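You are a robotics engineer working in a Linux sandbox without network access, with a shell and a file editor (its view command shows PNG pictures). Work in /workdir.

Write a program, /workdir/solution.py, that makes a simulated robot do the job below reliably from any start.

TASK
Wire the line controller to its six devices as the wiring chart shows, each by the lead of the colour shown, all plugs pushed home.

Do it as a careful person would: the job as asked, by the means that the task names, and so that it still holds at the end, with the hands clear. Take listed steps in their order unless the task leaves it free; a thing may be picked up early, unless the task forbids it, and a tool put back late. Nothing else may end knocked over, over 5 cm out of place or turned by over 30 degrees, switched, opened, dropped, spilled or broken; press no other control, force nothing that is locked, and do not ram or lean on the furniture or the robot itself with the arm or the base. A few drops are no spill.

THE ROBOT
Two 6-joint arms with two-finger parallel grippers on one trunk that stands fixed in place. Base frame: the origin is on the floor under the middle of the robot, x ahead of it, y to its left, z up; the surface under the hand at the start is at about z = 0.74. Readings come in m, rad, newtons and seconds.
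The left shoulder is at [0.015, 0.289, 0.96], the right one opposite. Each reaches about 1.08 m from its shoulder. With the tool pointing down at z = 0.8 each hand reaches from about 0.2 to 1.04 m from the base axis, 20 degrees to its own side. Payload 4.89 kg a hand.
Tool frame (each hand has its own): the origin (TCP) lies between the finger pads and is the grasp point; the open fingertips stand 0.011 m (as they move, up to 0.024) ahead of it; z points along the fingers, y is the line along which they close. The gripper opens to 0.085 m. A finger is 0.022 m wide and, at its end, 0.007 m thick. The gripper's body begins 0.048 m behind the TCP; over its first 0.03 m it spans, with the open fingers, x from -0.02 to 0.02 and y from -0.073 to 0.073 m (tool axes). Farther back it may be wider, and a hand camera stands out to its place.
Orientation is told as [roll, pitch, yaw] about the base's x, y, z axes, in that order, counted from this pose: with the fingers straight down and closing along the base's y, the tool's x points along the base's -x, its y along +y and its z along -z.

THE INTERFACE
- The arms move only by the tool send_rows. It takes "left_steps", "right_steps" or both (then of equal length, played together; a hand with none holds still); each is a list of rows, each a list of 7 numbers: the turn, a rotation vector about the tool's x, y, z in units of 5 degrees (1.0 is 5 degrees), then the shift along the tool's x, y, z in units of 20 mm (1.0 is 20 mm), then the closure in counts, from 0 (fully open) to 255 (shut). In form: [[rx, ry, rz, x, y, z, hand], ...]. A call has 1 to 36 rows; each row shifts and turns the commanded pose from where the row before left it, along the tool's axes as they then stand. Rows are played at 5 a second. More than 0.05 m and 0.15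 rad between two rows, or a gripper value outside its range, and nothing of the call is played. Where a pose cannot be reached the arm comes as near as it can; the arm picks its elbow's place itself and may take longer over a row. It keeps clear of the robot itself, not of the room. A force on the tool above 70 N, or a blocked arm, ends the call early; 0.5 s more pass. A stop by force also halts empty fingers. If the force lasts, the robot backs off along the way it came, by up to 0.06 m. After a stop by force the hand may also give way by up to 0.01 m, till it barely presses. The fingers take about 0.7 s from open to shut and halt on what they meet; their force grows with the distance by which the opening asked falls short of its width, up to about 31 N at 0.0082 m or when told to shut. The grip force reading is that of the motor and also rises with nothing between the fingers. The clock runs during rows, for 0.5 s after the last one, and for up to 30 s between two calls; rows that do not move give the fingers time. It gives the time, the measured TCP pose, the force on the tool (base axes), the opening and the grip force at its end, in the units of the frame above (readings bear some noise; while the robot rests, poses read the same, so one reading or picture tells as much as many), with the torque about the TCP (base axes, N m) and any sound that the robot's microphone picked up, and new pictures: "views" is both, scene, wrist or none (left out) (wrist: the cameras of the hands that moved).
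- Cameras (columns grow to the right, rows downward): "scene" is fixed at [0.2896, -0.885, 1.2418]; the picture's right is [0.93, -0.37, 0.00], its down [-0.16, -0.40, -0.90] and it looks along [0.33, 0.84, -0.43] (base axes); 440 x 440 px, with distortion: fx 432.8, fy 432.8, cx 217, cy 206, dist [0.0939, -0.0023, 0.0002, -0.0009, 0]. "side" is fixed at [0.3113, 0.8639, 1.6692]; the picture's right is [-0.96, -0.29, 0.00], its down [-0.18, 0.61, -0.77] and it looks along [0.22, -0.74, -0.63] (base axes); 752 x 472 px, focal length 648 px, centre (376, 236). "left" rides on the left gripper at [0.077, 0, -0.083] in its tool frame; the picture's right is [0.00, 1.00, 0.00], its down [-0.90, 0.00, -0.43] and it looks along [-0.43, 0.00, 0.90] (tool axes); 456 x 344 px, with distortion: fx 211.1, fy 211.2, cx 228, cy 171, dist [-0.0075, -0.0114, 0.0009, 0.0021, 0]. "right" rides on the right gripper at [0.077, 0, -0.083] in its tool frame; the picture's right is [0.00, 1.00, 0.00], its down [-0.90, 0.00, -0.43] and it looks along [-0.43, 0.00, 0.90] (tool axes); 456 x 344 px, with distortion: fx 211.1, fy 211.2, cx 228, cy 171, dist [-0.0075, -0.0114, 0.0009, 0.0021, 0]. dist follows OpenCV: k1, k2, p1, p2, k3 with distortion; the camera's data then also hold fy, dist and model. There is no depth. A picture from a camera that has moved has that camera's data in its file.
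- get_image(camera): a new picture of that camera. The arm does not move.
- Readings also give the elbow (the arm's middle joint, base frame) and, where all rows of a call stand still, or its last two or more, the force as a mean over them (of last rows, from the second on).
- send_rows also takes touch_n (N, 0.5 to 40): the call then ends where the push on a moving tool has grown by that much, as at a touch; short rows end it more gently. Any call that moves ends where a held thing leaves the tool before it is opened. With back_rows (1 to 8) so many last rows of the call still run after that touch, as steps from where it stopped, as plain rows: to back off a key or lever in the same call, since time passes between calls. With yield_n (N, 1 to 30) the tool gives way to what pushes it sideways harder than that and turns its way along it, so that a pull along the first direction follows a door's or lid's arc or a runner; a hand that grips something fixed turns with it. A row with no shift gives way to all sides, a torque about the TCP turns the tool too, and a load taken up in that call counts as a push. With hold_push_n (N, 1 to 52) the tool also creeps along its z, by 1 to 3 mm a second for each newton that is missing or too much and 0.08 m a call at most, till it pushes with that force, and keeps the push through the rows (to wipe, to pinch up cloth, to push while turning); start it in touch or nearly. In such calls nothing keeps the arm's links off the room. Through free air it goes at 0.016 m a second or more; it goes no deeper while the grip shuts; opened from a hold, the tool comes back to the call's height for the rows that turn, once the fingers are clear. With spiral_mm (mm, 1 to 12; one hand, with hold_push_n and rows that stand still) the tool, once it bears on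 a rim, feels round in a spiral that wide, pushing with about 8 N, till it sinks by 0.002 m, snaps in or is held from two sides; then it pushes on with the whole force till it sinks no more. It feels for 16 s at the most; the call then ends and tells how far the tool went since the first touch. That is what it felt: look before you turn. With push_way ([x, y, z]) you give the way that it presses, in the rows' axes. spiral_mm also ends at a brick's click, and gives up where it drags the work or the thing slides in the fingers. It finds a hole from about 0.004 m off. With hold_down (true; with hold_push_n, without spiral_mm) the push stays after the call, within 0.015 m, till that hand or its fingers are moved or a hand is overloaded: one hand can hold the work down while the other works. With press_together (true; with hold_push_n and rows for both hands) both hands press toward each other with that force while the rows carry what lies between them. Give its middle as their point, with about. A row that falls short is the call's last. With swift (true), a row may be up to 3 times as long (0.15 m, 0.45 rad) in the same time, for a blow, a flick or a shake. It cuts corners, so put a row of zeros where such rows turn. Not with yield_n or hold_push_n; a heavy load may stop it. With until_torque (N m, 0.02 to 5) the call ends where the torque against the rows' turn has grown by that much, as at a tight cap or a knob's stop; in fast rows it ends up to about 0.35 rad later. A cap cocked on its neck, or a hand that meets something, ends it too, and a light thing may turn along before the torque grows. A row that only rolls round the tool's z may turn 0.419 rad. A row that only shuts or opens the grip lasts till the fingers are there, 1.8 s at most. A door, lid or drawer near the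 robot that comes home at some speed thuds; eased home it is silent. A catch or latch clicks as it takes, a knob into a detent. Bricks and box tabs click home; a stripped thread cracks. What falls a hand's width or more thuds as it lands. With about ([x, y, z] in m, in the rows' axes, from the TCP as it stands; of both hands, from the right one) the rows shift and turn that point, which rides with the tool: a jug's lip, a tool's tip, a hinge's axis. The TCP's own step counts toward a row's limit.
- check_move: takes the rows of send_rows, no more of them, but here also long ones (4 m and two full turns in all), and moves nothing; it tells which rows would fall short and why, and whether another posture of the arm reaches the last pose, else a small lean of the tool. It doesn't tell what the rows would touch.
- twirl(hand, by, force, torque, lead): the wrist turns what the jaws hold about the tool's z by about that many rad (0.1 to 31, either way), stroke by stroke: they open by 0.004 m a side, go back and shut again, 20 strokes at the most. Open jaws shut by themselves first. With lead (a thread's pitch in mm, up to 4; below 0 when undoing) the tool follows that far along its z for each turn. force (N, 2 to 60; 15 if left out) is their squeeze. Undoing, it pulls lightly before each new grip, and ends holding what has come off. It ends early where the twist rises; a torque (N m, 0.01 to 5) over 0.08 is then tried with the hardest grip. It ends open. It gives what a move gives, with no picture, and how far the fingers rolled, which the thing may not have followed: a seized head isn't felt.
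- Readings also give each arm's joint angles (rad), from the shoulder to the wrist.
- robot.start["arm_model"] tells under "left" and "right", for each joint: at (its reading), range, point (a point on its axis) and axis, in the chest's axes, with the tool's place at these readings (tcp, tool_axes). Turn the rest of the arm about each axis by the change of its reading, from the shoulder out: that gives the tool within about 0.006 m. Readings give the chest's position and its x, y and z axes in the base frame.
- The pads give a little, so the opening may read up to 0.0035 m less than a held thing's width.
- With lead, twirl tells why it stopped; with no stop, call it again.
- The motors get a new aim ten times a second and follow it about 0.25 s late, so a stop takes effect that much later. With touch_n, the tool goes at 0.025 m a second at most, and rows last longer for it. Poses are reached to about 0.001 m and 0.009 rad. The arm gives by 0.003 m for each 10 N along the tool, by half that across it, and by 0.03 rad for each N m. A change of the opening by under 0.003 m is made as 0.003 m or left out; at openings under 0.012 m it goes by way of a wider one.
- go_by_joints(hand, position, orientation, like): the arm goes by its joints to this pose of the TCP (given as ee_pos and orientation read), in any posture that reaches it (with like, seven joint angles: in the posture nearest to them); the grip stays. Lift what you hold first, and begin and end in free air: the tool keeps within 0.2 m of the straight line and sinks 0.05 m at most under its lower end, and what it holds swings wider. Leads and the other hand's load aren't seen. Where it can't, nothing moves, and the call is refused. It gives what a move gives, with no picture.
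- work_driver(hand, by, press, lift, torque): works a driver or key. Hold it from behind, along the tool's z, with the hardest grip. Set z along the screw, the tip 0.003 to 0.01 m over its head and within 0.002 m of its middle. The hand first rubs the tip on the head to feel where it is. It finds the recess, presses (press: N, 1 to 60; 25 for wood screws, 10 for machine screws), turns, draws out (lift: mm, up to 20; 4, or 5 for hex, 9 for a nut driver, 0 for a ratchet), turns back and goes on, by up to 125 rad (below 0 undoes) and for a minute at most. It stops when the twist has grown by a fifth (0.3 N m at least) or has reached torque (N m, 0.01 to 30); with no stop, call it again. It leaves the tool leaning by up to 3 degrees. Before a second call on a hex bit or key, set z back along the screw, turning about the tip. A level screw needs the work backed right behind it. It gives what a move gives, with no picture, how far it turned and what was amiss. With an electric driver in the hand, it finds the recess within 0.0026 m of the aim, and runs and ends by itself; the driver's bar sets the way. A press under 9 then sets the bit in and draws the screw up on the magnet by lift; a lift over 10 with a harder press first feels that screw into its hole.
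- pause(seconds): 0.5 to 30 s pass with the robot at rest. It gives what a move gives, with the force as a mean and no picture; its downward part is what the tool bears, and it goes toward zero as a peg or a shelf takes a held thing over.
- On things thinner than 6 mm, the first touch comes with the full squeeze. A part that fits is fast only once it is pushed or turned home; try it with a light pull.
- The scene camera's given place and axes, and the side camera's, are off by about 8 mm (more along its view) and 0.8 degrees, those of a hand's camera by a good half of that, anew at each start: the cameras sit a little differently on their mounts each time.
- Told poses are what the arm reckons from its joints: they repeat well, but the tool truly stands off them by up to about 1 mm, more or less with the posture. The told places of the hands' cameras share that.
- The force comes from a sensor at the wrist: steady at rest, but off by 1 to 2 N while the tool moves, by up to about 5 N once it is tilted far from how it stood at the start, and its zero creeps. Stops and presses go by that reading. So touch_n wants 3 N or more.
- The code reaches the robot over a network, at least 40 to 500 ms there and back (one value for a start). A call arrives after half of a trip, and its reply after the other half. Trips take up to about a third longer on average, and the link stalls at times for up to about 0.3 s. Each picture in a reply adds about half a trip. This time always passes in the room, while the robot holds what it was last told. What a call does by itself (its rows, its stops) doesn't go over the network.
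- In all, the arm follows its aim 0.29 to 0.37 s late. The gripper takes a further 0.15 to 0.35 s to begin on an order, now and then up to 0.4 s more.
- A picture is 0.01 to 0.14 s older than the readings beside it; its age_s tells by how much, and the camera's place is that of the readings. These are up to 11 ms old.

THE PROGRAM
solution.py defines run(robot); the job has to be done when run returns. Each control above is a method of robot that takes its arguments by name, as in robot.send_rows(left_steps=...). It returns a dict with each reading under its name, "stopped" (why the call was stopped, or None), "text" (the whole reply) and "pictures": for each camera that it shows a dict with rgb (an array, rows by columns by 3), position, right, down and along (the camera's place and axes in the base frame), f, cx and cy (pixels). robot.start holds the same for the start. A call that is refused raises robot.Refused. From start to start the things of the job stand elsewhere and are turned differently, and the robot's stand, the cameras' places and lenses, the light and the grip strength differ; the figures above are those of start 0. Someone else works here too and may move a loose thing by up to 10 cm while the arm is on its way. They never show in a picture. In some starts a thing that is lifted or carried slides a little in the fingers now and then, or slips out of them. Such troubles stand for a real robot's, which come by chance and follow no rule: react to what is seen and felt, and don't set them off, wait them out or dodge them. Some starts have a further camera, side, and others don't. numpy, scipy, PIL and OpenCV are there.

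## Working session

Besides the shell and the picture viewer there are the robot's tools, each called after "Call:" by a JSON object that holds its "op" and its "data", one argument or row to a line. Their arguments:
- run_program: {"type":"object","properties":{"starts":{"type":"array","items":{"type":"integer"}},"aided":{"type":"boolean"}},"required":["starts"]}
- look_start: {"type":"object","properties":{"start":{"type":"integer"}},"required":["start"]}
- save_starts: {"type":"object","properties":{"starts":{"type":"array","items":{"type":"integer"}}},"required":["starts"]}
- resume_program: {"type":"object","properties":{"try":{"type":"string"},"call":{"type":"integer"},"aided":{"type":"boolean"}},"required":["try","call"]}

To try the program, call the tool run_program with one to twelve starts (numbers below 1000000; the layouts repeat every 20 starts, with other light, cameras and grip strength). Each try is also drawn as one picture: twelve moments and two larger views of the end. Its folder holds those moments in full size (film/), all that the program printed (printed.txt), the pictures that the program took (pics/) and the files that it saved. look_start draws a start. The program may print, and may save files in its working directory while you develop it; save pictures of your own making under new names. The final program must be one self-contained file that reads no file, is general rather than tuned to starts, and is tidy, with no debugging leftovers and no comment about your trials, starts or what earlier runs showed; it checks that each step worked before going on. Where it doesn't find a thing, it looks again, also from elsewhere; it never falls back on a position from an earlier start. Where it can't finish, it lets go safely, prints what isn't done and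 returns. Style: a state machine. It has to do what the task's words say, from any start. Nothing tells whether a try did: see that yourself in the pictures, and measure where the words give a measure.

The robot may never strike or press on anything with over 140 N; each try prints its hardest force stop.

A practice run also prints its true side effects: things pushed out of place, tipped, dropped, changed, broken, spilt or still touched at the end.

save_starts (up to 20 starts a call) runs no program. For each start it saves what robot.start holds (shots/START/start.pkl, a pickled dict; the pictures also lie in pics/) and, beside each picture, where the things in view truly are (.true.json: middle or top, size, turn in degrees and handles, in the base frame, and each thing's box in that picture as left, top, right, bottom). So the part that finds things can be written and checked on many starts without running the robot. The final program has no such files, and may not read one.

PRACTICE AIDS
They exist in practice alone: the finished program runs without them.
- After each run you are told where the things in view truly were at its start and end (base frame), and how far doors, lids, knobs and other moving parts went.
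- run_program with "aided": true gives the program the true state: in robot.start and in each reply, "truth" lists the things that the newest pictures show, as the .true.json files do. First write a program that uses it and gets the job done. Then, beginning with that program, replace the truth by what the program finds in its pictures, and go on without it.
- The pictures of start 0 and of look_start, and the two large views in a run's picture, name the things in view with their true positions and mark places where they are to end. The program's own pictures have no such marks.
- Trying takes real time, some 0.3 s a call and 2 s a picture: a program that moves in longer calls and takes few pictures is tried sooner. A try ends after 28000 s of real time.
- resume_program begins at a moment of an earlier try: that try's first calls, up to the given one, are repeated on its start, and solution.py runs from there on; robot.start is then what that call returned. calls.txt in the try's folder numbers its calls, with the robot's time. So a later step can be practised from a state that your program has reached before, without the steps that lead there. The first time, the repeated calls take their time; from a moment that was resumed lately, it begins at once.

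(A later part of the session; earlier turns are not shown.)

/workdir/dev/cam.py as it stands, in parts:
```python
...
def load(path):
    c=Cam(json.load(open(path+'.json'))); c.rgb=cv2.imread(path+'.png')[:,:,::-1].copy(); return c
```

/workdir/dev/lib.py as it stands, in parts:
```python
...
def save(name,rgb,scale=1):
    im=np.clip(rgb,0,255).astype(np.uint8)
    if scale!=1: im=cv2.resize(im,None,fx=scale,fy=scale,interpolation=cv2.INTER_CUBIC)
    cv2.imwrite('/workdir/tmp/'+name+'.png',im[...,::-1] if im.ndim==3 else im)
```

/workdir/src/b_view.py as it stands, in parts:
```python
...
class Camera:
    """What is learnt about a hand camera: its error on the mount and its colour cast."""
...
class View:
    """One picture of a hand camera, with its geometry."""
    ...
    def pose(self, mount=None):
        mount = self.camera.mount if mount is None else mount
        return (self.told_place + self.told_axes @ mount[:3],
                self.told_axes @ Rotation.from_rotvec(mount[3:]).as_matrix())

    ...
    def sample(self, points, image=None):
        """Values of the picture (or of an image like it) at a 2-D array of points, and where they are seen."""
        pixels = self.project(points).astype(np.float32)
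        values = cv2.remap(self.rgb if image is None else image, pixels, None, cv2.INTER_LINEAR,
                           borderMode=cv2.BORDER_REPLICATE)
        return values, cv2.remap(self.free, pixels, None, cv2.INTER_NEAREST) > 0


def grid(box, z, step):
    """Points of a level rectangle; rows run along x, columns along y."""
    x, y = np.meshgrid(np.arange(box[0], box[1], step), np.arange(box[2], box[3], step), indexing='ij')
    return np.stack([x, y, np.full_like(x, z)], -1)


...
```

View /workdir/tmp/m.png

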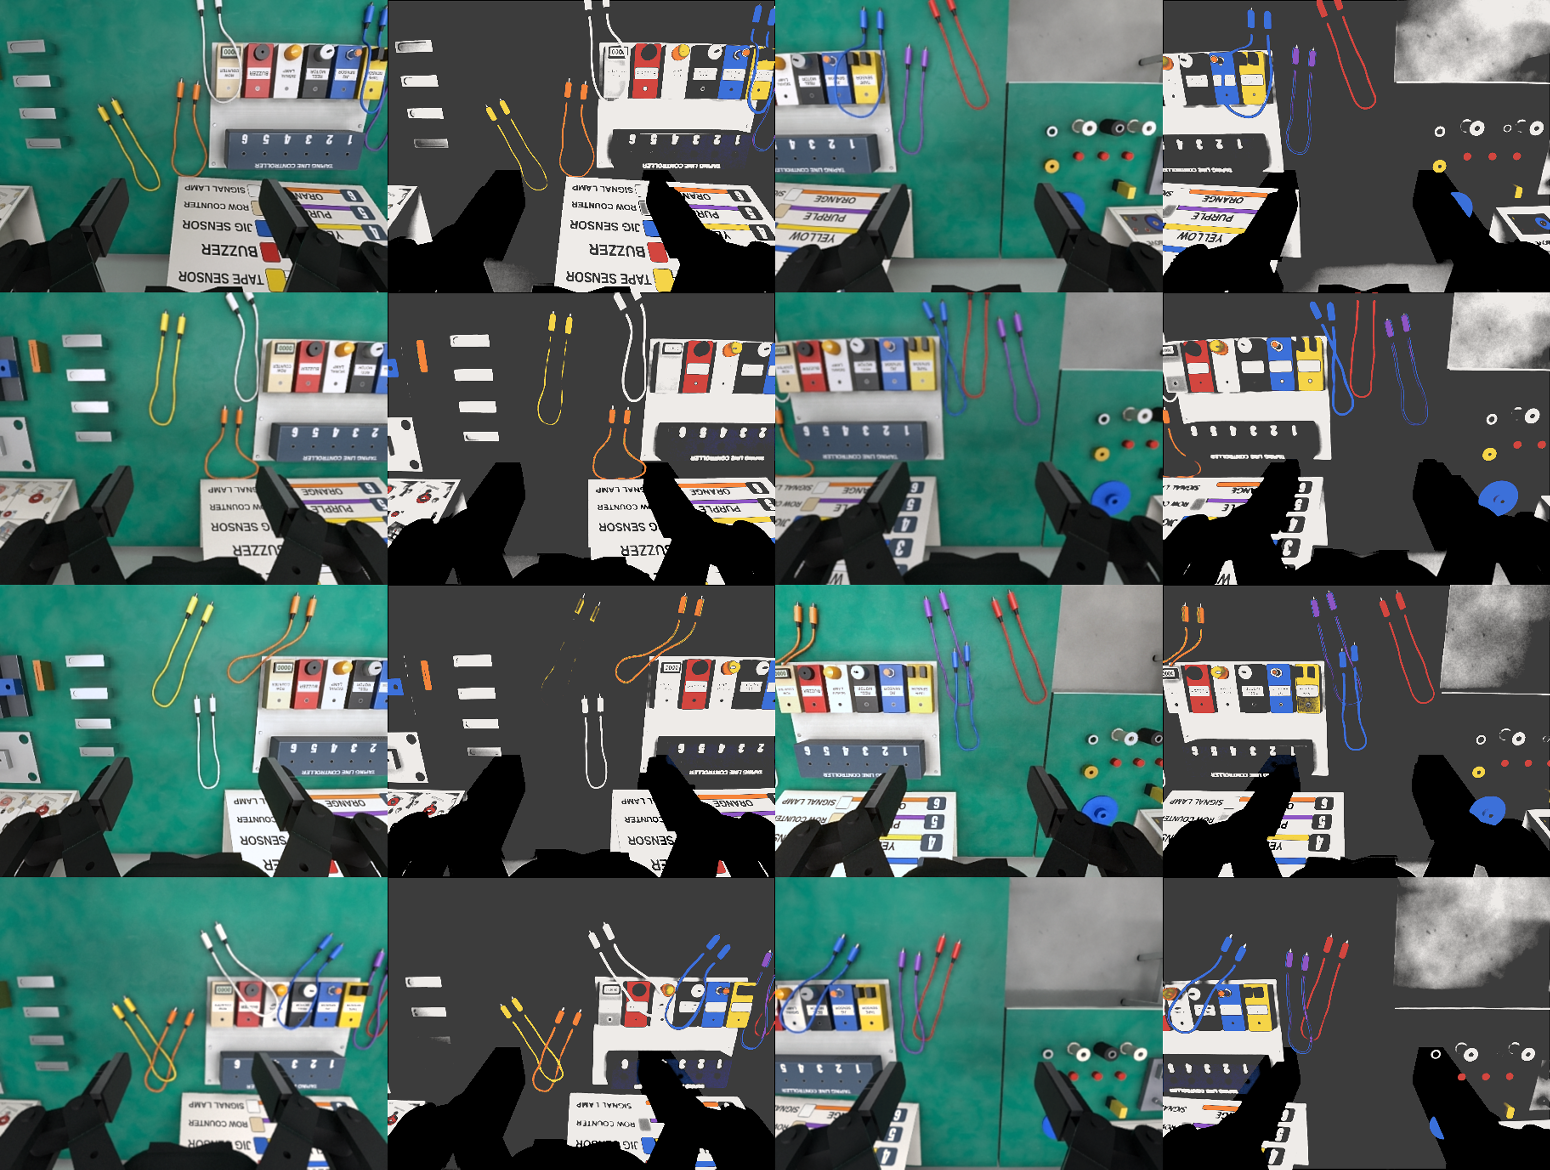

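```bash
cd /workdir; ls; wc -l src/*.py dev/*.py; cat src/a_head.py src/b_view.py
```

```text
dev
pics
runs
shots
solution.py
src
start0
tmp
   49 src/a_head.py
  102 src/b_view.py
  134 src/c_board.py
  121 src/d_leads.py
   36 dev/base.py
   18 dev/cam.py
    7 dev/lib.py
   11 dev/mont.py
    9 dev/t_board.py
   24 dev/t_col.py
   34 dev/t_geom.py
   32 dev/t_plug.py
   30 dev/tri.py
  607 total
"""Wire the line controller to its six devices as the chart shows.

Every plug is taken off the bench with the hand leaning 45 degrees over its cord, so that a quarter
turn of the wrist stands it upright; it is then pushed into its socket until it snaps.
"""
import cv2
import numpy as np
from scipy.optimize import least_squares, linear_sum_assignment
from scipy.spatial.transform import Rotation

HANDS = ('left', 'right')
SIDE = {'left': 1, 'right': -1}
UP = np.array([0.0, 0.0, 1.0])
DOWN = np.diag([-1.0, 1.0, -1.0])
BENCH_Z = 0.74
CAMERA_AT = np.array([0.077, 0.0, -0.083])

# The board, in its own frame: origin on the bench under the middle of the device sockets, x toward
# the controller, y to the left. Sockets 0-5 are the devices' and 6-11 the ports 1-6, from the left.
DEVICE_TOP, PORT_TOP = 0.035, 0.049
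SOCKETS = np.array([[0.0, 0.053 * (2.5 - i), DEVICE_TOP] for i in range(6)]
                   + [[0.120, 0.040 * (2.5 - i), PORT_TOP] for i in range(6)])
PLATE = (-0.084, 0.164, -0.162, 0.162)
CONTROLLER = (0.081, 0.154, -0.129, 0.129)
DEVICE_ROW = (-0.074, 0.016, -0.156, 0.156)


def unit(v):
    return np.asarray(v, float) / np.linalg.norm(v)


def turn_z(angle):
    return Rotation.from_euler('z', angle).as_matrix()


def heading(angle):
    return np.array([np.cos(angle), np.sin(angle), 0.0])


def tool_axes(yaw=0.0, tilt=0.0):
    """Tool frame turned by yaw; a positive tilt swings the fingers toward the camera's side."""
    return Rotation.from_euler('ZY', [yaw, tilt]).as_matrix() @ DOWN


def within(points, box, margin=0.0):
    x, y = points[..., 0], points[..., 1]
    return (x > box[0] - margin) & (x < box[1] + margin) & (y > box[2] - margin) & (y < box[3] + margin)


# ---------------------------------------------------------------- pictures

class Camera:
    """What is learnt about a hand camera: its error on the mount and its colour cast."""

    def __init__(self):
        self.mount = np.zeros(6)
        self.balance = np.ones(3, np.float32)
        self.level = 130.0


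class View:
    """One picture of a hand camera, with its geometry."""

    def __init__(self, picture, camera, gap):
        self.camera = camera
        self.raw = np.asarray(picture['rgb'], np.float32)
        self.told_place = np.array(picture['position'], float)
        u, _, vt = np.linalg.svd(np.array([picture['right'], picture['down'], picture['along']], float).T)
        self.told_axes = u @ vt
        self.focal = np.array([picture['f'], picture.get('fy', picture['f'])], float)
        self.centre = np.array([picture['cx'], picture['cy']], float)
        self.dist = np.array(picture.get('dist', [0.0] * 5), float)
        self.free = self.clear_of_hand(gap)
        self.cache = {}

    def clear_of_hand(self, gap):
        """Mask of the pixels that the hand's own fingers and body leave free."""
        height, width = self.raw.shape[:2]
        dark = (cv2.blur(self.raw, (3, 3)).max(axis=2) < 62).astype(np.uint8)
        dark[:height // 2] = 0
        _, labels = cv2.connectedComponents(cv2.morphologyEx(dark, cv2.MORPH_OPEN, np.ones((5, 5), np.uint8)))
        hand = np.isin(labels, np.setdiff1d(labels[-4], [0])).astype(np.uint8)
        tip = 0.024 - 0.013 * (gap / 0.085) ** 2
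        for side in (-1, 1):
            box = np.array([[x, side * (gap / 2 + y), z] for x in (-0.012, 0.012) for y in (-0.001, 0.010)
                            for z in (tip + 0.001, tip - 0.05)]) - CAMERA_AT
            local = box @ np.array([[0, 1, 0], [-0.903, 0, -0.43], [-0.43, 0, 0.903]]).T - self.camera.mount[:3]
            cv2.fillConvexPoly(hand, cv2.convexHull(self.to_pixels(local).astype(np.int32)), 1)
        free = 1 - cv2.dilate(hand, np.ones((9, 9), np.uint8))
        free[[0, -1]] = free[:, [0, -1]] = 0
        return free.astype(np.float32)

    @property
    def rgb(self):
        return self.raw * self.camera.balance

    @property
    def shade(self):
        """The picture in units of the bench's green, which evens out the exposure."""
        if 'shade' not in self.cache:
            rgb = self.rgb
            green = rgb[..., 1][(greenness(rgb) > 0.9) & (self.free > 0)]
            if len(green) > 8000:
                self.camera.level = float(np.percentile(green, 60))
            self.cache['shade'] = rgb / np.float32(self.camera.level)
        return self.cache['shade']

    def layers(self, colour):
        """Two images in one: the likeness to a lead's colour, and to the black of a plug's sleeve."""
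        if colour not in self.cache:
            self.cache[colour] = cv2.merge([likeness(self.shade, colour), ramp(self.shade.max(axis=2), 0.85, 0.45)])
        return self.cache[colour]

    def pose(self, mount=None):
        mount = self.camera.mount if mount is None else mount
        return (self.told_place + self.told_axes @ mount[:3],
                self.told_axes @ Rotation.from_rotvec(mount[3:]).as_matrix())

    def to_pixels(self, local):
        depth = np.maximum(local[..., 2], 1e-3)
        x, y = np.clip(local[..., 0] / depth, -2, 2), np.clip(local[..., 1] / depth, -2, 2)
        k1, k2, p1, p2, k3 = self.dist
        r = x * x + y * y
        gain = 1 + r * (k1 + r * (k2 + r * k3))
        return np.stack([x * gain + 2 * p1 * x * y + p2 * (r + 2 * x * x),
                         y * gain + p1 * (r + 2 * y * y) + 2 * p2 * x * y], -1) * self.focal + self.centre

    def project(self, points, mount=None):
        place, axes = self.pose(mount)
        return self.to_pixels((np.asarray(points) - place) @ axes)

    def sample(self, points, image=None):
        """Values of the picture (or of an image like it) at a 2-D array of points, and where they are seen."""
        pixels = self.project(points).astype(np.float32)
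        values = cv2.remap(self.rgb if image is None else image, pixels, None, cv2.INTER_LINEAR,
                           borderMode=cv2.BORDER_REPLICATE)
        return values, cv2.remap(self.free, pixels, None, cv2.INTER_NEAREST) > 0


def grid(box, z, step):
    """Points of a level rectangle; rows run along x, columns along y."""
    x, y = np.meshgrid(np.arange(box[0], box[1], step), np.arange(box[2], box[3], step), indexing='ij')
    return np.stack([x, y, np.full_like(x, z)], -1)


def greenness(rgb):
    """About 1 on the green bench top, 0 on anything else."""
    r, g, b = np.moveaxis(rgb, -1, 0)
    return np.clip(np.minimum((g - r) / (g + 10) - 0.15, (g - b) / (g + 10) + 0.12) * 5, 0, 1)
```

```bash
cd /workdir; cat src/c_board.py src/d_leads.py; cat dev/lib.py dev/base.py
```

```text
# ---------------------------------------------------------------- the board and the chart

class Board:
    def __init__(self, x, y, z, yaw):
        self.origin, self.yaw = np.array([x, y, z]), yaw
        self.axes = turn_z(yaw)

    def to_base(self, points):
        return np.asarray(points) @ self.axes.T + self.origin

    def to_board(self, points):
        return (np.asarray(points) - self.origin) @ self.axes

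    def socket(self, index):
        return self.to_base(SOCKETS[index])


def spot_board(views):
    """Rough pose of the board: a dark controller and a row of devices on a light plate."""
    step, reach = 0.004, 0.2
    area = (0.25, 1.15, -0.6, 0.6)
    layers = []
    for z, measure in ((0.0, 'green'), (DEVICE_TOP, 'green'), (0.005, 'light'), (PORT_TOP, 'slate')):
        points = grid(area, BENCH_Z + z, step)
        total, count = np.zeros(points.shape[:2], np.float32), np.full(points.shape[:2], 1e-3, np.float32)
        for view in views:
            rgb, seen = view.sample(points)
            level = np.percentile(view.rgb[view.free > 0].min(axis=1), 97)
            green = greenness(rgb)
            value = {'green': green > 0.5,
                     'light': rgb.min(axis=2) > 0.55 * level,
                     'slate': (green < 0.5) & (rgb.max(axis=2) < 0.65 * level) & (rgb[..., 2] > 1.1 * rgb[..., 0])}
            total += (2.0 * value[measure] - 1) * seen
            count += seen
        layers.append(total / count)
    patch = grid((-reach, reach + step / 2, -reach, reach + step / 2), 0.0, step)
    best = (-1.0, None)
    for yaw in np.radians(np.arange(-30, 30.1, 1.5)):
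        local = patch @ turn_z(yaw)
        trough = within(local, (0.035, 0.06, -0.15, 0.15))
        stencils = (1.0 * (within(local, PLATE, 0.025) & (local[..., 0] < 0.15)) - 2.0 * within(local, PLATE, 0.01)
                    + 1.0 * within(local, (-0.07, 0.17, -0.147, 0.147), 0.005),
                    -1.0 * within(local, DEVICE_ROW, -0.004),
                    1.0 * trough - 1.0 * within(local, CONTROLLER, -0.015),
                    2.0 * within(local, CONTROLLER) - 1.0 * within(local, (0.095, 0.154, -0.129, 0.129), 0.012))
        score = sum(cv2.matchTemplate(layer, (stencil / np.abs(stencil).sum()).astype(np.float32), cv2.TM_CCORR)
                    for layer, stencil in zip(layers, stencils)) / len(layers)
        i, j = np.unravel_index(score.argmax(), score.shape)
        if score[i, j] > best[0]:
            best = (score[i, j], Board(area[0] + reach + i * step, area[2] + reach + j * step, BENCH_Z, yaw))
    return best[1] if best[0] > 0.45 else None


def socket_response(view, board, index, reach):
    """How much each spot within reach of a socket's supposed place looks like a small disc on a plain top."""
    step, pad = 0.0005, 14
    half = int(round(reach / step)) + pad
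    offsets = grid((-half * step, (half + 0.5) * step) * 2, 0.0, step)
    rgb, seen = view.sample(board.to_base(SOCKETS[index] + offsets))
    rgb = np.log(rgb + 25)
    radius = np.hypot(*np.mgrid[-pad:pad + 1, -pad:pad + 1]) * step

    def mean(image, inner, outer):
        kernel = np.clip((outer - radius) / step + 0.5, 0, 1) * np.clip((radius - inner) / step + 0.5, 0, 1)
        return cv2.filter2D(image, -1, (kernel / kernel.sum()).astype(np.float32))

    around, square = mean(rgb, 0.0045, 0.0068), (rgb * rgb).sum(axis=2)
    rough = mean(square, 0.0045, 0.0068) - (around * around).sum(axis=2)
    differs = mean(square, -1, 0.0034) + ((around - 2 * mean(rgb, -1, 0.0034)) * around).sum(axis=2)
    response = np.sqrt(np.maximum(differs, 0)) - 1.3 * np.sqrt(np.maximum(rough, 0))
    response[mean(seen.astype(np.float32), -1, 0.0068) < 0.999] = 0
    return response[pad:-pad, pad:-pad], offsets[pad:-pad, pad:-pad]


def centre_of_socket(view, board, index, offset):
    """Refine a socket's place to the point about which its picture is symmetric; None where there is none."""
    rings = np.array([r * heading(a) for r in np.arange(0.001, 0.0051, 0.0005) for a in np.arange(12) * np.pi / 12])
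    image = np.log(cv2.GaussianBlur(view.rgb, (0, 0), 0.6) + 25)
    for step in (0.0004, 0.0001):
        trials = offset + grid((-4 * step, 4.5 * step) * 2, 0.0, step).reshape(-1, 1, 3)
        one, _ = view.sample(board.to_base(SOCKETS[index] + trials + rings), image)
        other, _ = view.sample(board.to_base(SOCKETS[index] + trials - rings), image)
        both = np.concatenate([one, other], axis=1)
        skew = ((one - other) ** 2).mean(axis=(1, 2)) / (both.var(axis=1).mean(axis=1) + 1e-5)
        offset = trials[skew.argmin(), 0]
    return board.to_base(SOCKETS[index] + offset) if skew.min() < 0.45 else None


def sight_sockets(view, board, reach):
    """Pixels of the sockets that a view shows, by index, when the board is known to within reach."""
    maps = [socket_response(view, board, index, reach + 0.003) for index in range(12)]
    offsets = maps[0][1]
    widened = [cv2.dilate(np.clip(response, 0, 0.15), np.ones((7, 7), np.uint8)) for response, _ in maps]
    best = (-1.0, None)
    for slant in np.linspace(-1, 1, 9) * reach * 4:
        shifts = slant * np.cross(UP, SOCKETS - SOCKETS.mean(axis=0))
        total = sum(np.roll(response, -np.round(shift[:2] / 0.0005).astype(int), (0, 1))
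                    for response, shift in zip(widened, shifts))
        total = cv2.blur(total, (5, 5))
        if total.max() > best[0]:
            best = (total.max(), offsets[np.unravel_index(total.argmax(), total.shape)] + shifts)
    sightings = {}
    for index, ((response, _), expected) in enumerate(zip(maps, best[1])):
        response = response * (np.linalg.norm(offsets - expected, axis=2) < 0.004)
        if response.max() > 0.04:
            point = centre_of_socket(view, board, index, offsets[np.unravel_index(response.argmax(), response.shape)])
            if point is not None:
                sightings[index] = view.project(point)
    return sightings


def calibrate(views, board):
    """Fit the board's pose and the camera's mount to the sockets in views from several sides."""
    camera = views[0].camera
    prior = np.array([0.004] * 3 + [0.008] * 3)
    for reach in (0.014, 0.003):
        sightings = [(view, sight_sockets(view, board, reach)) for view in views]
        sightings = [(view, list(found), np.array(list(found.values()))) for view, found in sightings if len(found) > 3]
        if len(sightings) < 3:
            return None

        def misses(x):
            sockets = Board(*x[:4]).to_base(SOCKETS)
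            return np.concatenate([view.project(sockets[indices], x[4:]) - pixels
                                   for view, indices, pixels in sightings])

        fit = least_squares(lambda x: np.r_[misses(x).ravel(), 0.4 * x[4:] / prior, 0.4 * (x[2] - BENCH_Z) / 0.01],
                            np.r_[board.origin, board.yaw, camera.mount], loss='soft_l1', f_scale=0.4, x_scale=1e-3)
        board, camera.mount = Board(*fit.x[:4]), fit.x[4:]
    errors = np.linalg.norm(misses(fit.x), axis=1)
    debug('calibration', len(errors), [len(s[1]) for s in sightings], np.percentile(errors, [50, 90, 100]).round(2), (fit.x * 1000).round(1))  # DEV
    return board if (errors < 1.0).sum() >= 22 else None


# ---------------------------------------------------------------- plugs and cords

# Lead colours: hue in degrees, its tolerance, and the colour in units of the bench's green.
COLOURS = {'red': (2, 12, (1.50, 0.50, 0.45)), 'orange': (25, 10, (1.75, 0.95, 0.42)),
           'yellow': (49, 12, (1.75, 1.52, 0.52)), 'blue': (217, 16, (0.42, 0.80, 1.55)),
           'purple': (273, 22, (1.02, 0.62, 1.40)), 'white': (None, None, (1.70, 1.68, 1.66))}
BENCH_GREEN = np.array([0.31, 1.0, 0.865], np.float32)
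PLUG_RADIUS, HALF_BODY, TO_TIP, TO_CORD = 0.006, 0.014, 0.0235, 0.024


def ramp(value, low, high):
    return np.clip((value - low) / (high - low), 0, 1)


def balance_colours(views, board):
    """Set the camera's white balance from the board's grey plate."""
    samples = []
    for view in views:
        rgb, seen = view.sample(board.to_base(grid((0.035, 0.06, -0.14, 0.14), 0.005, 0.002)), view.raw)
        samples.append(rgb[seen & (rgb.min(axis=2) > 100)])
    samples = np.concatenate(samples)
    samples = samples[samples.max(axis=1) <= max(250, np.percentile(samples.max(axis=1), 20))]
    grey = np.median(samples / samples.mean(axis=1, keepdims=True), axis=0)
    views[0].camera.balance = (1 / grey).astype(np.float32)


def likeness(shade, colour):
    """How well colours, given in units of the bench's green, match a lead's own (0 to 1)."""
    hue, saturation, value = cv2.split(cv2.cvtColor(shade, cv2.COLOR_RGB2HSV))
    own_hue, tolerance, own = COLOURS[colour]
    if own_hue is None:
        return ramp(saturation, 0.32, 0.18) * ramp(value, 0.95, 1.25)
    off = np.abs((hue - own_hue + 180) % 360 - 180) / tolerance
    return ramp(off, 1.4, 0.8) * ramp(saturation, 0.22, 0.36) * ramp(value / max(own), 0.48, 0.66)


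class Plug:
    """A plug as seen: the middle of its body and the way its pin points."""

    def __init__(self, colour, centre, way, score=0.0):
        self.colour, self.centre, self.way, self.score = colour, np.array(centre), unit(way), score

    def along(self, distance):
        return self.centre + distance * self.way


def stencil(alongs, acrosses):
    return np.array([(a, c) for a in alongs for c in acrosses]) * 0.001


PLUG_PARTS = {'body': stencil((-12.5, -9, -4.5, 0, 4.5, 9, 12.5), (-4, 0, 4)),
              'flank': stencil((-11, -5.5, 0, 5.5, 11), (-8, 8)),
              'ends': stencil((-16.5, 16.5), (-4.5, 4.5)),
              'sleeve': stencil((-16.5, -19, -21), (-1, 1)),
              'pin': stencil((17, 19, 21), (-1, 1)),
              'cord': stencil((-28, -32), (-3, -1.5, 0, 1.5, 3))}


def plug_scores(view, colour, centres, ways):
    """How well a plug at each of these poses matches the picture; 1 is a clean plug on a plain ground."""
    across = np.cross(ways, centres - view.pose()[0])
    across /= np.linalg.norm(across, axis=1, keepdims=True) + 1e-9
    spots = np.concatenate(list(PLUG_PARTS.values()))
    points = centres[:, None] + spots[:, :1] * ways[:, None] + spots[:, 1:] * across[:, None]
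    values, seen = view.sample(points, view.layers(colour))
    values[~seen] = 0
    cuts = np.cumsum([len(part) for part in PLUG_PARTS.values()])[:-1]
    own, dark = (dict(zip(PLUG_PARTS, np.split(values[..., k], cuts, axis=1))) for k in (0, 1))
    shape = own['body'].mean(axis=1) - 0.5 * own['flank'].mean(axis=1) - 0.25 * own['ends'].mean(axis=1)
    sleeve = dark['sleeve'].mean(axis=1) - 0.3 * dark['pin'].mean(axis=1)
    return 0.65 * shape + 0.25 * sleeve + 0.1 * own['cord'].max(axis=1)


def fit_lying_plug(view, colour, centre):
    """The best level pose of a plug near a point."""
    angle = 0.0
    for step, turns in ((0.0025, np.arange(-18, 18) * 10), (0.001, np.arange(-3, 4) * 3.0),
                        (0.0003, np.arange(-3, 4) * 1.0)):
        shifts = grid((-3 * step, 3.5 * step) * 2, 0.0, step).reshape(-1, 3)
        angles = np.repeat(angle + np.radians(turns), len(shifts))
        centres = centre + np.tile(shifts, (len(turns), 1))
        scores = plug_scores(view, colour, centres, np.c_[np.cos(angles), np.sin(angles), 0 * angles])
        best = scores >= scores.max() - (0.004 if step < 0.001 else 0.0)
        best &= np.abs(angles - angles[scores.argmax()]) < 0.2
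        centre, angle = centres[best].mean(axis=0), angles[best].mean()
    return Plug(colour, centre, heading(angle), scores.max())


def lying_plugs(view, board, colours, area):
    """The plugs of these colours that lie on the bench within an area of the board's frame."""
    local = grid(area, PLUG_RADIUS, 0.002)
    points = board.to_base(local)
    found = []
    for colour in colours:
        values, seen = view.sample(points, view.layers(colour))
        thick = cv2.GaussianBlur(values[..., 0] * seen * ~behind_board(view, board, local), (0, 0), 2.0)
        peak = cv2.GaussianBlur(thick, (0, 0), 2.0) * (thick > 0.55)
        spots = np.argwhere((peak > 0) & (peak >= cv2.dilate(peak, np.ones((7, 7), np.uint8))))
        spots = sorted(map(tuple, spots), key=lambda spot: abs(peak[spot] - 0.65))[:10]
        found += [fit_lying_plug(view, colour, points[spot]) for spot in spots]
    return distinct([plug for plug in found if plug.score > 0.55])


def distinct(plugs):
    kept = []
    for plug in sorted(plugs, key=lambda plug: -plug.score):
        if all(np.linalg.norm(plug.centre - other.centre) > 0.0105 for other in kept):
            kept.append(plug)
    return kept


def behind_board(view, board, local):
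    """Which of these points of the board's frame lie under the board or are hidden by what stands on it."""
    eye = board.to_board(view.pose()[0])
    hidden = within(local, PLATE, -0.004)
    for box, top in ((DEVICE_ROW, DEVICE_TOP), (CONTROLLER, PORT_TOP)):
        for z in (top / 3, top * 2 / 3, top):
            hidden |= within(local + (eye - local) * (z - local[..., 2:]) / (eye[2] - local[..., 2:]), box)
    return hidden


import glob,pickle,sys,time,json
def debug(*a): print(*a)
for f in sorted(glob.glob('/workdir/src/*.py')): exec(compile(open(f).read(),f,'exec'))
def save(name,rgb,scale=1):
    im=np.clip(rgb,0,255).astype(np.uint8)
    if scale!=1: im=cv2.resize(im,None,fx=scale,fy=scale,interpolation=cv2.INTER_CUBIC)
    cv2.imwrite('/workdir/tmp/'+name+'.png',im[...,::-1] if im.ndim==3 else im)
import numpy as np, cv2, pickle, time
from scipy.spatial.transform import Rotation as Rot
DOWN = np.diag([-1.0, 1.0, -1.0])
def R_of(rpy): return Rot.from_euler('xyz', rpy).as_matrix() @ DOWN
def rpy_of(R): return Rot.from_matrix(R @ DOWN).as_euler('xyz')
def RT(yaw=0, tilt=0):
    "tilt>0: fingers point toward the camera's side (-x at yaw 0)"
    return Rot.from_euler('z', yaw, degrees=True).as_matrix() @ Rot.from_euler('y', tilt, degrees=True).as_matrix() @ DOWN
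class Bot:
    def __init__(s, robot):
        s.r = robot; s.last = dict(robot.start); s.grip = {'left': 0, 'right': 0}; s.log = []; s.cmd = {h: s.pose(h) for h in s.grip}
    def pose(s, h): return np.array(s.last[h + '_ee_pos']), R_of(s.last[h + '_orientation'])
    def rows(s, p0, R0, p1, R1, g, step=0.04, turn=0.14, n=None):
        rv = Rot.from_matrix(R0.T @ R1).as_rotvec()
        n = n or max(1, int(np.ceil(max(np.linalg.norm(p1 - p0) / step, np.linalg.norm(rv) / turn))))
        out = []; R = R0
        for i in range(n):
            d = R.T @ (p1 - p0) / n
            out.append([*(np.degrees(rv / n) / 5), *(d / 0.02), g])
            R = R @ Rot.from_rotvec(rv / n).as_matrix()
        return [[float(v) for v in r] for r in out]
    def send(s, **k):
        t = time.time()
        o = s.r.send_rows(**k); s.last.update(o); s.log.append(o); o['wall'] = time.time() - t
        return o
    def go(s, h, p, R, g=None, step=0.04, turn=0.14, hold=0, **k):
        if g is not None: s.grip[h] = g
        p0, R0 = s.cmd[h]; p = np.array(p, float)
        rows = s.rows(p0, R0, p, R, s.grip[h], step, turn) + [[0]*6 + [s.grip[h]]] * hold
        while len(rows) > 36:
            s.send(**{h + '_steps': rows[:36]}); rows = rows[36:]
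        o = s.send(**{h + '_steps': rows}, **k)
        p1, R1 = s.pose(h); s.cmd[h] = (p1, R1) if o['stopped'] else (p, R)
        print(f"t={o['clock']:.1f} wall={o['wall']:.1f} {h} at {p1} err {np.round((p1-p)*1000,1)} rot {np.round(np.degrees(Rot.from_matrix(R1@R.T).as_rotvec()),2)} F {o[h+'_wrist_force']} gap {o[h+'_finger_gap']} gf {o[h+'_grasp_force']} T {o[h+'_torque']} stop {o['stopped']}", [l for l in o['text'].split('\n') if not l.startswith(('left', 'right', 'clock', 'chest'))])
        return o
    def save(s): pickle.dump(s.log, open('log.pkl', 'wb'))
```

View /workdir/start0/pics/000_scene.png

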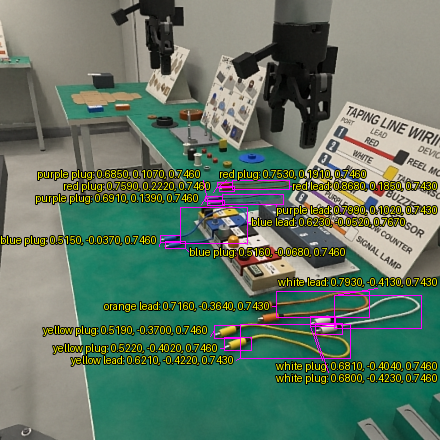

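```bash
cd /workdir; cat solution.py; cat dev/t_plug.py dev/mont.py; ls runs runs/006_start20 runs/006_start20/pics; cat shots/0/pics/000_scene.true.json | head -c 3000
```

```text
import numpy as np, cv2, pickle, time
from scipy.spatial.transform import Rotation as Rot
DOWN = np.diag([-1.0, 1.0, -1.0])
def R_of(rpy): return Rot.from_euler('xyz', rpy).as_matrix() @ DOWN
def rpy_of(R): return Rot.from_matrix(R @ DOWN).as_euler('xyz')
def RT(yaw=0, tilt=0):
    "tilt>0: fingers point toward the camera's side (-x at yaw 0)"
    return Rot.from_euler('z', yaw, degrees=True).as_matrix() @ Rot.from_euler('y', tilt, degrees=True).as_matrix() @ DOWN
class Bot:
    def __init__(s, robot):
        s.r = robot; s.last = dict(robot.start); s.grip = {'left': 0, 'right': 0}; s.log = []; s.cmd = {h: s.pose(h) for h in s.grip}
    def pose(s, h): return np.array(s.last[h + '_ee_pos']), R_of(s.last[h + '_orientation'])
    def rows(s, p0, R0, p1, R1, g, step=0.04, turn=0.14, n=None):
        rv = Rot.from_matrix(R0.T @ R1).as_rotvec()
        n = n or max(1, int(np.ceil(max(np.linalg.norm(p1 - p0) / step, np.linalg.norm(rv) / turn))))
        out = []; R = R0
        for i in range(n):
            d = R.T @ (p1 - p0) / n
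            out.append([*(np.degrees(rv / n) / 5), *(d / 0.02), g])
            R = R @ Rot.from_rotvec(rv / n).as_matrix()
        return [[float(v) for v in r] for r in out]
    def send(s, **k):
        t = time.time()
        o = s.r.send_rows(**k); s.last.update(o); s.log.append(o); o['wall'] = time.time() - t
        return o
    def go(s, h, p, R, g=None, step=0.04, turn=0.14, hold=0, **k):
        if g is not None: s.grip[h] = g
        p0, R0 = s.cmd[h]; p = np.array(p, float)
        rows = s.rows(p0, R0, p, R, s.grip[h], step, turn) + [[0]*6 + [s.grip[h]]] * hold
        while len(rows) > 36:
            s.send(**{h + '_steps': rows[:36]}); rows = rows[36:]
        o = s.send(**{h + '_steps': rows}, **k)
        p1, R1 = s.pose(h); s.cmd[h] = (p1, R1) if o['stopped'] else (p, R)
        print(f"t={o['clock']:.1f} wall={o['wall']:.1f} {h} at {p1} err {np.round((p1-p)*1000,1)} rot {np.round(np.degrees(Rot.from_matrix(R1@R.T).as_rotvec()),2)} F {o[h+'_wrist_force']} gap {o[h+'_finger_gap']} gf {o[h+'_grasp_force']} T {o[h+'_torque']} stop {o['stopped']}", [l for l in o['text'].split('\n') if not l.startswith(('left', 'right', 'clock', 'chest'))])
        return o
    def save(s): pickle.dump(s.log, open('log.pkl', 'wb'))
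CAM = np.array([0.077, 0, -0.083])
def campose(pos, yaw, tilt):
    R = RT(yaw, tilt); return np.array(pos, float) - R @ CAM, R
def both(b, L, Rr, **k):
    rows = {}
    n = 1
    for h, (p, R) in (('left', L), ('right', Rr)):
        n = max(n, len(b.rows(*b.cmd[h], p, R, 0)))
    for h, (p, R) in (('left', L), ('right', Rr)):
        rows[h + '_steps'] = b.rows(*b.cmd[h], p, R, b.grip[h], n=n) + [[0]*6 + [b.grip[h]]] * 2; b.cmd[h] = (p, R)
    o = b.send(**rows, **k); print(o['clock'], o['stopped'], np.round(b.pose('left')[0] - L[0], 4), np.round(b.pose('right')[0] - Rr[0], 4))
def run(robot):
    b = Bot(robot); t0 = time.time()
    both(b, campose([0.60, 0.24, 1.12], 0, 12), campose([0.60, -0.28, 1.12], 0, 12), views='wrist')
    both(b, campose([0.45, 0.35, 1.12], 0, 12), campose([0.55, -0.05, 1.05], 0, -10), views='wrist')
    b.go('right', *campose([0.72, -0.05, 1.0], 0, 15), hold=2, views='wrist')
    b.go('right', *campose([0.70, -0.18, 1.0], 70, 5), hold=2, views='wrist')
    b.go('right', *campose([0.62, 0.04, 0.98], -35, -5), hold=2, views='wrist')
    b.go('right', *campose([0.60, -0.05, 1.0], 0, -40), hold=2, views='wrist')
    print('wall', t0, time.time())
    b.save()
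exec(open('/workdir/dev/lib.py').read())
np.set_printoptions(suppress=True,linewidth=200)
def debug(*a): pass
ims=[];E=[]
for s in range(20,32):
    log=pickle.load(open(f'runs/006_start{s}/log.pkl','rb'))
    cams={h:Camera() for h in HANDS}
    V=[{h:View(p,cams[h],0.085) for h,p in o['pictures'].items()} for o in log]
    b=calibrate([v['right'] for v in V[1:5]],spot_board(list(V[0].values())))
    balance_colours([v['right'] for v in V[1:5]],b); balance_colours([V[0]['left']],b)
    t0=time.process_time(); F=[]
    for v in (V[0]['left'],V[0]['right'],V[1]['left']):
        F+=lying_plugs(v,b,COLOURS,(-0.4,0.3,-0.6,0.5))
    dt=time.process_time()-t0; F=distinct(F)
    T=[t for t in log[0]['truth'] if 'plug' in t['name']]; msg=''
    used=set()
    for t in T:
        d=heading(np.radians(t['yaw']-90)); c=np.array(t['centre'])
        m=[p for p in F if p.colour==t['name'].split()[0] and np.linalg.norm(p.centre-c)<0.013]
        if not m: msg+=f" MISS {t['name']} {t['centre']}"; continue
        used.add(m[0]); E.append([(m[0].centre-c)@d*1000,(m[0].centre-c)@np.cross(UP,d)*1000,np.degrees(np.arcsin(np.cross(d,m[0].way)[2])),m[0].score,c[1]<-.1])
        if d@m[0].way<0: msg+=f" FLIP {t['name']} {t['yaw']}"
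    print(s,round(dt,2),len(F),msg,[(p.colour,p.centre[:2].round(2).tolist(),round(float(p.score),2)) for p in F if p not in used])
    if s in (22,26,28,31):
        row=[]
        for v in (V[0]['right'],V[0]['left']):
            im=np.zeros_like(v.raw)+60*v.free[...,None]
            for c in COLOURS: im=np.maximum(im,v.layers(c)[...,:1]*np.array(COLOURS[c][2])*140)
            row+=[v.rgb,im]
        ims.append(np.hstack(row))
E=np.array(E); print(E[E[:,4]>0].mean(0).round(2),E[E[:,4]>0].std(0).round(2),np.sort(E[:,3])[:10].round(2))
save('m',np.vstack(ims),0.85)
import sys,cv2,numpy as np
# usage: mont.py out cols scale files...
out,cols,sc=sys.argv[1],int(sys.argv[2]),float(sys.argv[3]); fs=sys.argv[4:]
ims=[]
for f in fs:
    im=cv2.imread(f); im=cv2.resize(im,None,fx=sc,fy=sc,interpolation=cv2.INTER_CUBIC if sc>1 else cv2.INTER_AREA)
    cv2.putText(im,f.split('/')[-1][:-4],(4,16),0,0.55,(0,255,255),1,cv2.LINE_AA); ims.append(im)
H=max(i.shape[0] for i in ims);W=max(i.shape[1] for i in ims)
ims=[np.pad(i,((0,H-i.shape[0]),(0,W-i.shape[1]),(0,0))) for i in ims]
while len(ims)%cols: ims.append(np.zeros_like(ims[0]))
cv2.imwrite(out,np.vstack([np.hstack(ims[i:i+cols]) for i in range(0,len(ims),cols)]))
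runs:
002_start0
003_start0
004_start0
005_start0
006_start20
006_start21
006_start22
006_start23
006_start24
006_start25
006_start26
006_start27
006_start28
006_start29
006_start30
006_start31

runs/006_start20:
calls.txt
film
film.png
log.pkl
pics
printed.txt
solution.py

runs/006_start20/pics:
000_left.json
000_left.png
000_right.json
000_right.png
000_scene.json
000_scene.png
000_side.json
000_side.png
001_left.json
001_left.png
001_right.json
001_right.png
002_left.json
002_left.png
002_right.json
002_right.png
003_right.json
003_right.png
005_right.json
005_right.png
006_right.json
006_right.png
008_right.json
008_right.png
{"time_s": 0.0, "things": [{"name": "red lead", "centre": [0.868, 0.185, 0.743], "corners": [[0.774, 0.187, 0.746], [0.942, 0.157, 0.742], [0.95, 0.185, 0.742], [0.78, 0.218, 0.746]], "top_z": 0.746, "box": [232, 180, 289, 189]}, {"name": "red plug", "centre": [0.759, 0.222, 0.746], "size": [0.012, 0.012, 0.048], "yaw": -101.0, "tilt": 90, "foot_top_z": [0.74, 0.752], "box": [217, 182, 232, 187]}, {"name": "red plug", "centre": [0.753, 0.191, 0.746], "size": [0.012, 0.012, 0.048], "yaw": -101.0, "tilt": 90, "foot_top_z": [0.74, 0.752], "box": [219, 186, 234, 191]}, {"name": "white lead", "centre": [0.793, -0.413, 0.743], "corners": [[0.701, -0.424, 0.746], [0.87, -0.426, 0.742], [0.871, -0.401, 0.742], [0.703, -0.404, 0.746]], "top_z": 0.746, "box": [334, 295, 421, 328]}, {"name": "white plug", "centre": [0.681, -0.404, 0.746], "size": [0.012, 0.012, 0.048], "yaw": -89.0, "tilt": 90, "foot_top_z": [0.74, 0.752], "box": [310, 316, 335, 326]}, {"name": "white plug", "centre": [0.68, -0.423, 0.746], "size": [0.012, 0.012, 0.048], "yaw": -92.0, "tilt": 90, "foot_top_z": [0.74, 0.752], "box": [315, 323, 342, 334]}, {"name": "blue lead", "centre": [0.623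, -0.052, 0.767], "corners": [[0.537, -0.036, 0.746], [0.538, -0.067, 0.746], [0.691, -0.073, 0.78], [0.687, -0.029, 0.792]], "top_z": 0.793, "box": [180, 207, 247, 243]}, {"name": "blue plug", "centre": [0.515, -0.037, 0.746], "size": [0.012, 0.012, 0.048], "yaw": -88.0, "tilt": 90, "foot_top_z": [0.74, 0.752], "box": [160, 235, 180, 242]}, {"name": "blue plug", "centre": [0.516, -0.068, 0.746], "size": [0.012, 0.012, 0.048], "yaw": -88.0, "tilt": 90, "foot_top_z": [0.74, 0.752], "box": [165, 241, 185, 248]}, {"name": "yellow lead", "centre": [0.621, -0.422, 0.743], "corners": [[0.544, -0.399, 0.746], [0.67, -0.48, 0.742], [0.69, -0.454, 0.742], [0.541, -0.367, 0.746]], "top_z": 0.746, "box": [240, 324, 350, 358]}, {"name": "yellow plug", "centre": [0.519, -0.37, 0.746], "size": [0.012, 0.012, 0.048], "yaw": -84.0, "tilt": 90, "foot_top_z": [0.74, 0.752], "box": [214, 325, 240, 338]}, {"name": "yellow plug", "centre": [0.522, -0.402, 0.746], "size": [0.012, 0.012, 0.048], "yaw": -84.0, "tilt": 90, "foot_top_z": [0.74, 0.752], "box": [224, 337, 251, 350]}, {"name": "purple lead", "centre": [0.799, 0.102, 0.743], "corners": [[0.706, 0.103, 0.746], [0.869, 0.073, 0.742], [0.879, 0.1, 0.742], [0.712, 0.135, 0.746]], "top_z": 0.746, "box": [222, 194, 283, 204]}, {"name": "purple plug", "centre": [0.691, 0.139, 0.746], "size": [0.012, 0.012, 0.048], "yaw": -101.0, "tilt": 90, "foot_top_z": [0.74, 0.752], "box": [205, 196, 222, 201]}, {"name": "purple plug", "centre": [0.685, 0.107, 0.746], "size": [0.012, 0.012, 0.048], "yaw": -101.0, "tilt": 90, "foot_top_z": [0.74, 0.752], "box": [207, 200, 224, 205]}, {"name": "orange lead", "centre": [0.716, -0.364, 0.743], "corners": [[0.624, -0.368, 0.746], [0.788, -0.389, 0.742], [0.796, -0.361, 0.742], [0.627, -0.336, 0.746]], "top_z":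 0.746, "box": [276, 291, 369, 3
```

```bash
cd /workdir; cat > dev/t_ortho.py <<'EOF'
exec(open('/workdir/dev/lib.py').read())
def debug(*a): pass
ims=[]
for s in range(20,32):
    log=pickle.load(open(f'runs/006_start{s}/log.pkl','rb'))
    cams={h:Camera() for h in HANDS}
    V=[{h:View(p,cams[h],0.085) for h,p in o['pictures'].items()} for o in log]
    pts=grid((0.2,1.05,-0.62,0.55),0.745,0.002)
    tot=np.zeros(pts.shape,np.float32); w=np.zeros(pts.shape[:2],np.float32)+1e-9
    best=np.full(pts.shape[:2],9.)
    for v in (V[0]['left'],V[0]['right'],V[1]['left'],V[1]['right']):
        rgb,seen=v.sample(pts); d=np.linalg.norm(pts-v.pose()[0],axis=2); d[~seen]=9
        m=d<best; tot[m]=rgb[m]; best[m]=d[m]
    im=tot[::-1,::-1].copy(); cv2.putText(im,str(s),(5,20),0,0.7,(255,255,0),2); ims.append(im)
save('m',np.vstack([np.hstack(ims[i:i+3]) for i in range(0,12,3)]))
EOF
python dev/t_ortho.py
```

```text
(no output)
```

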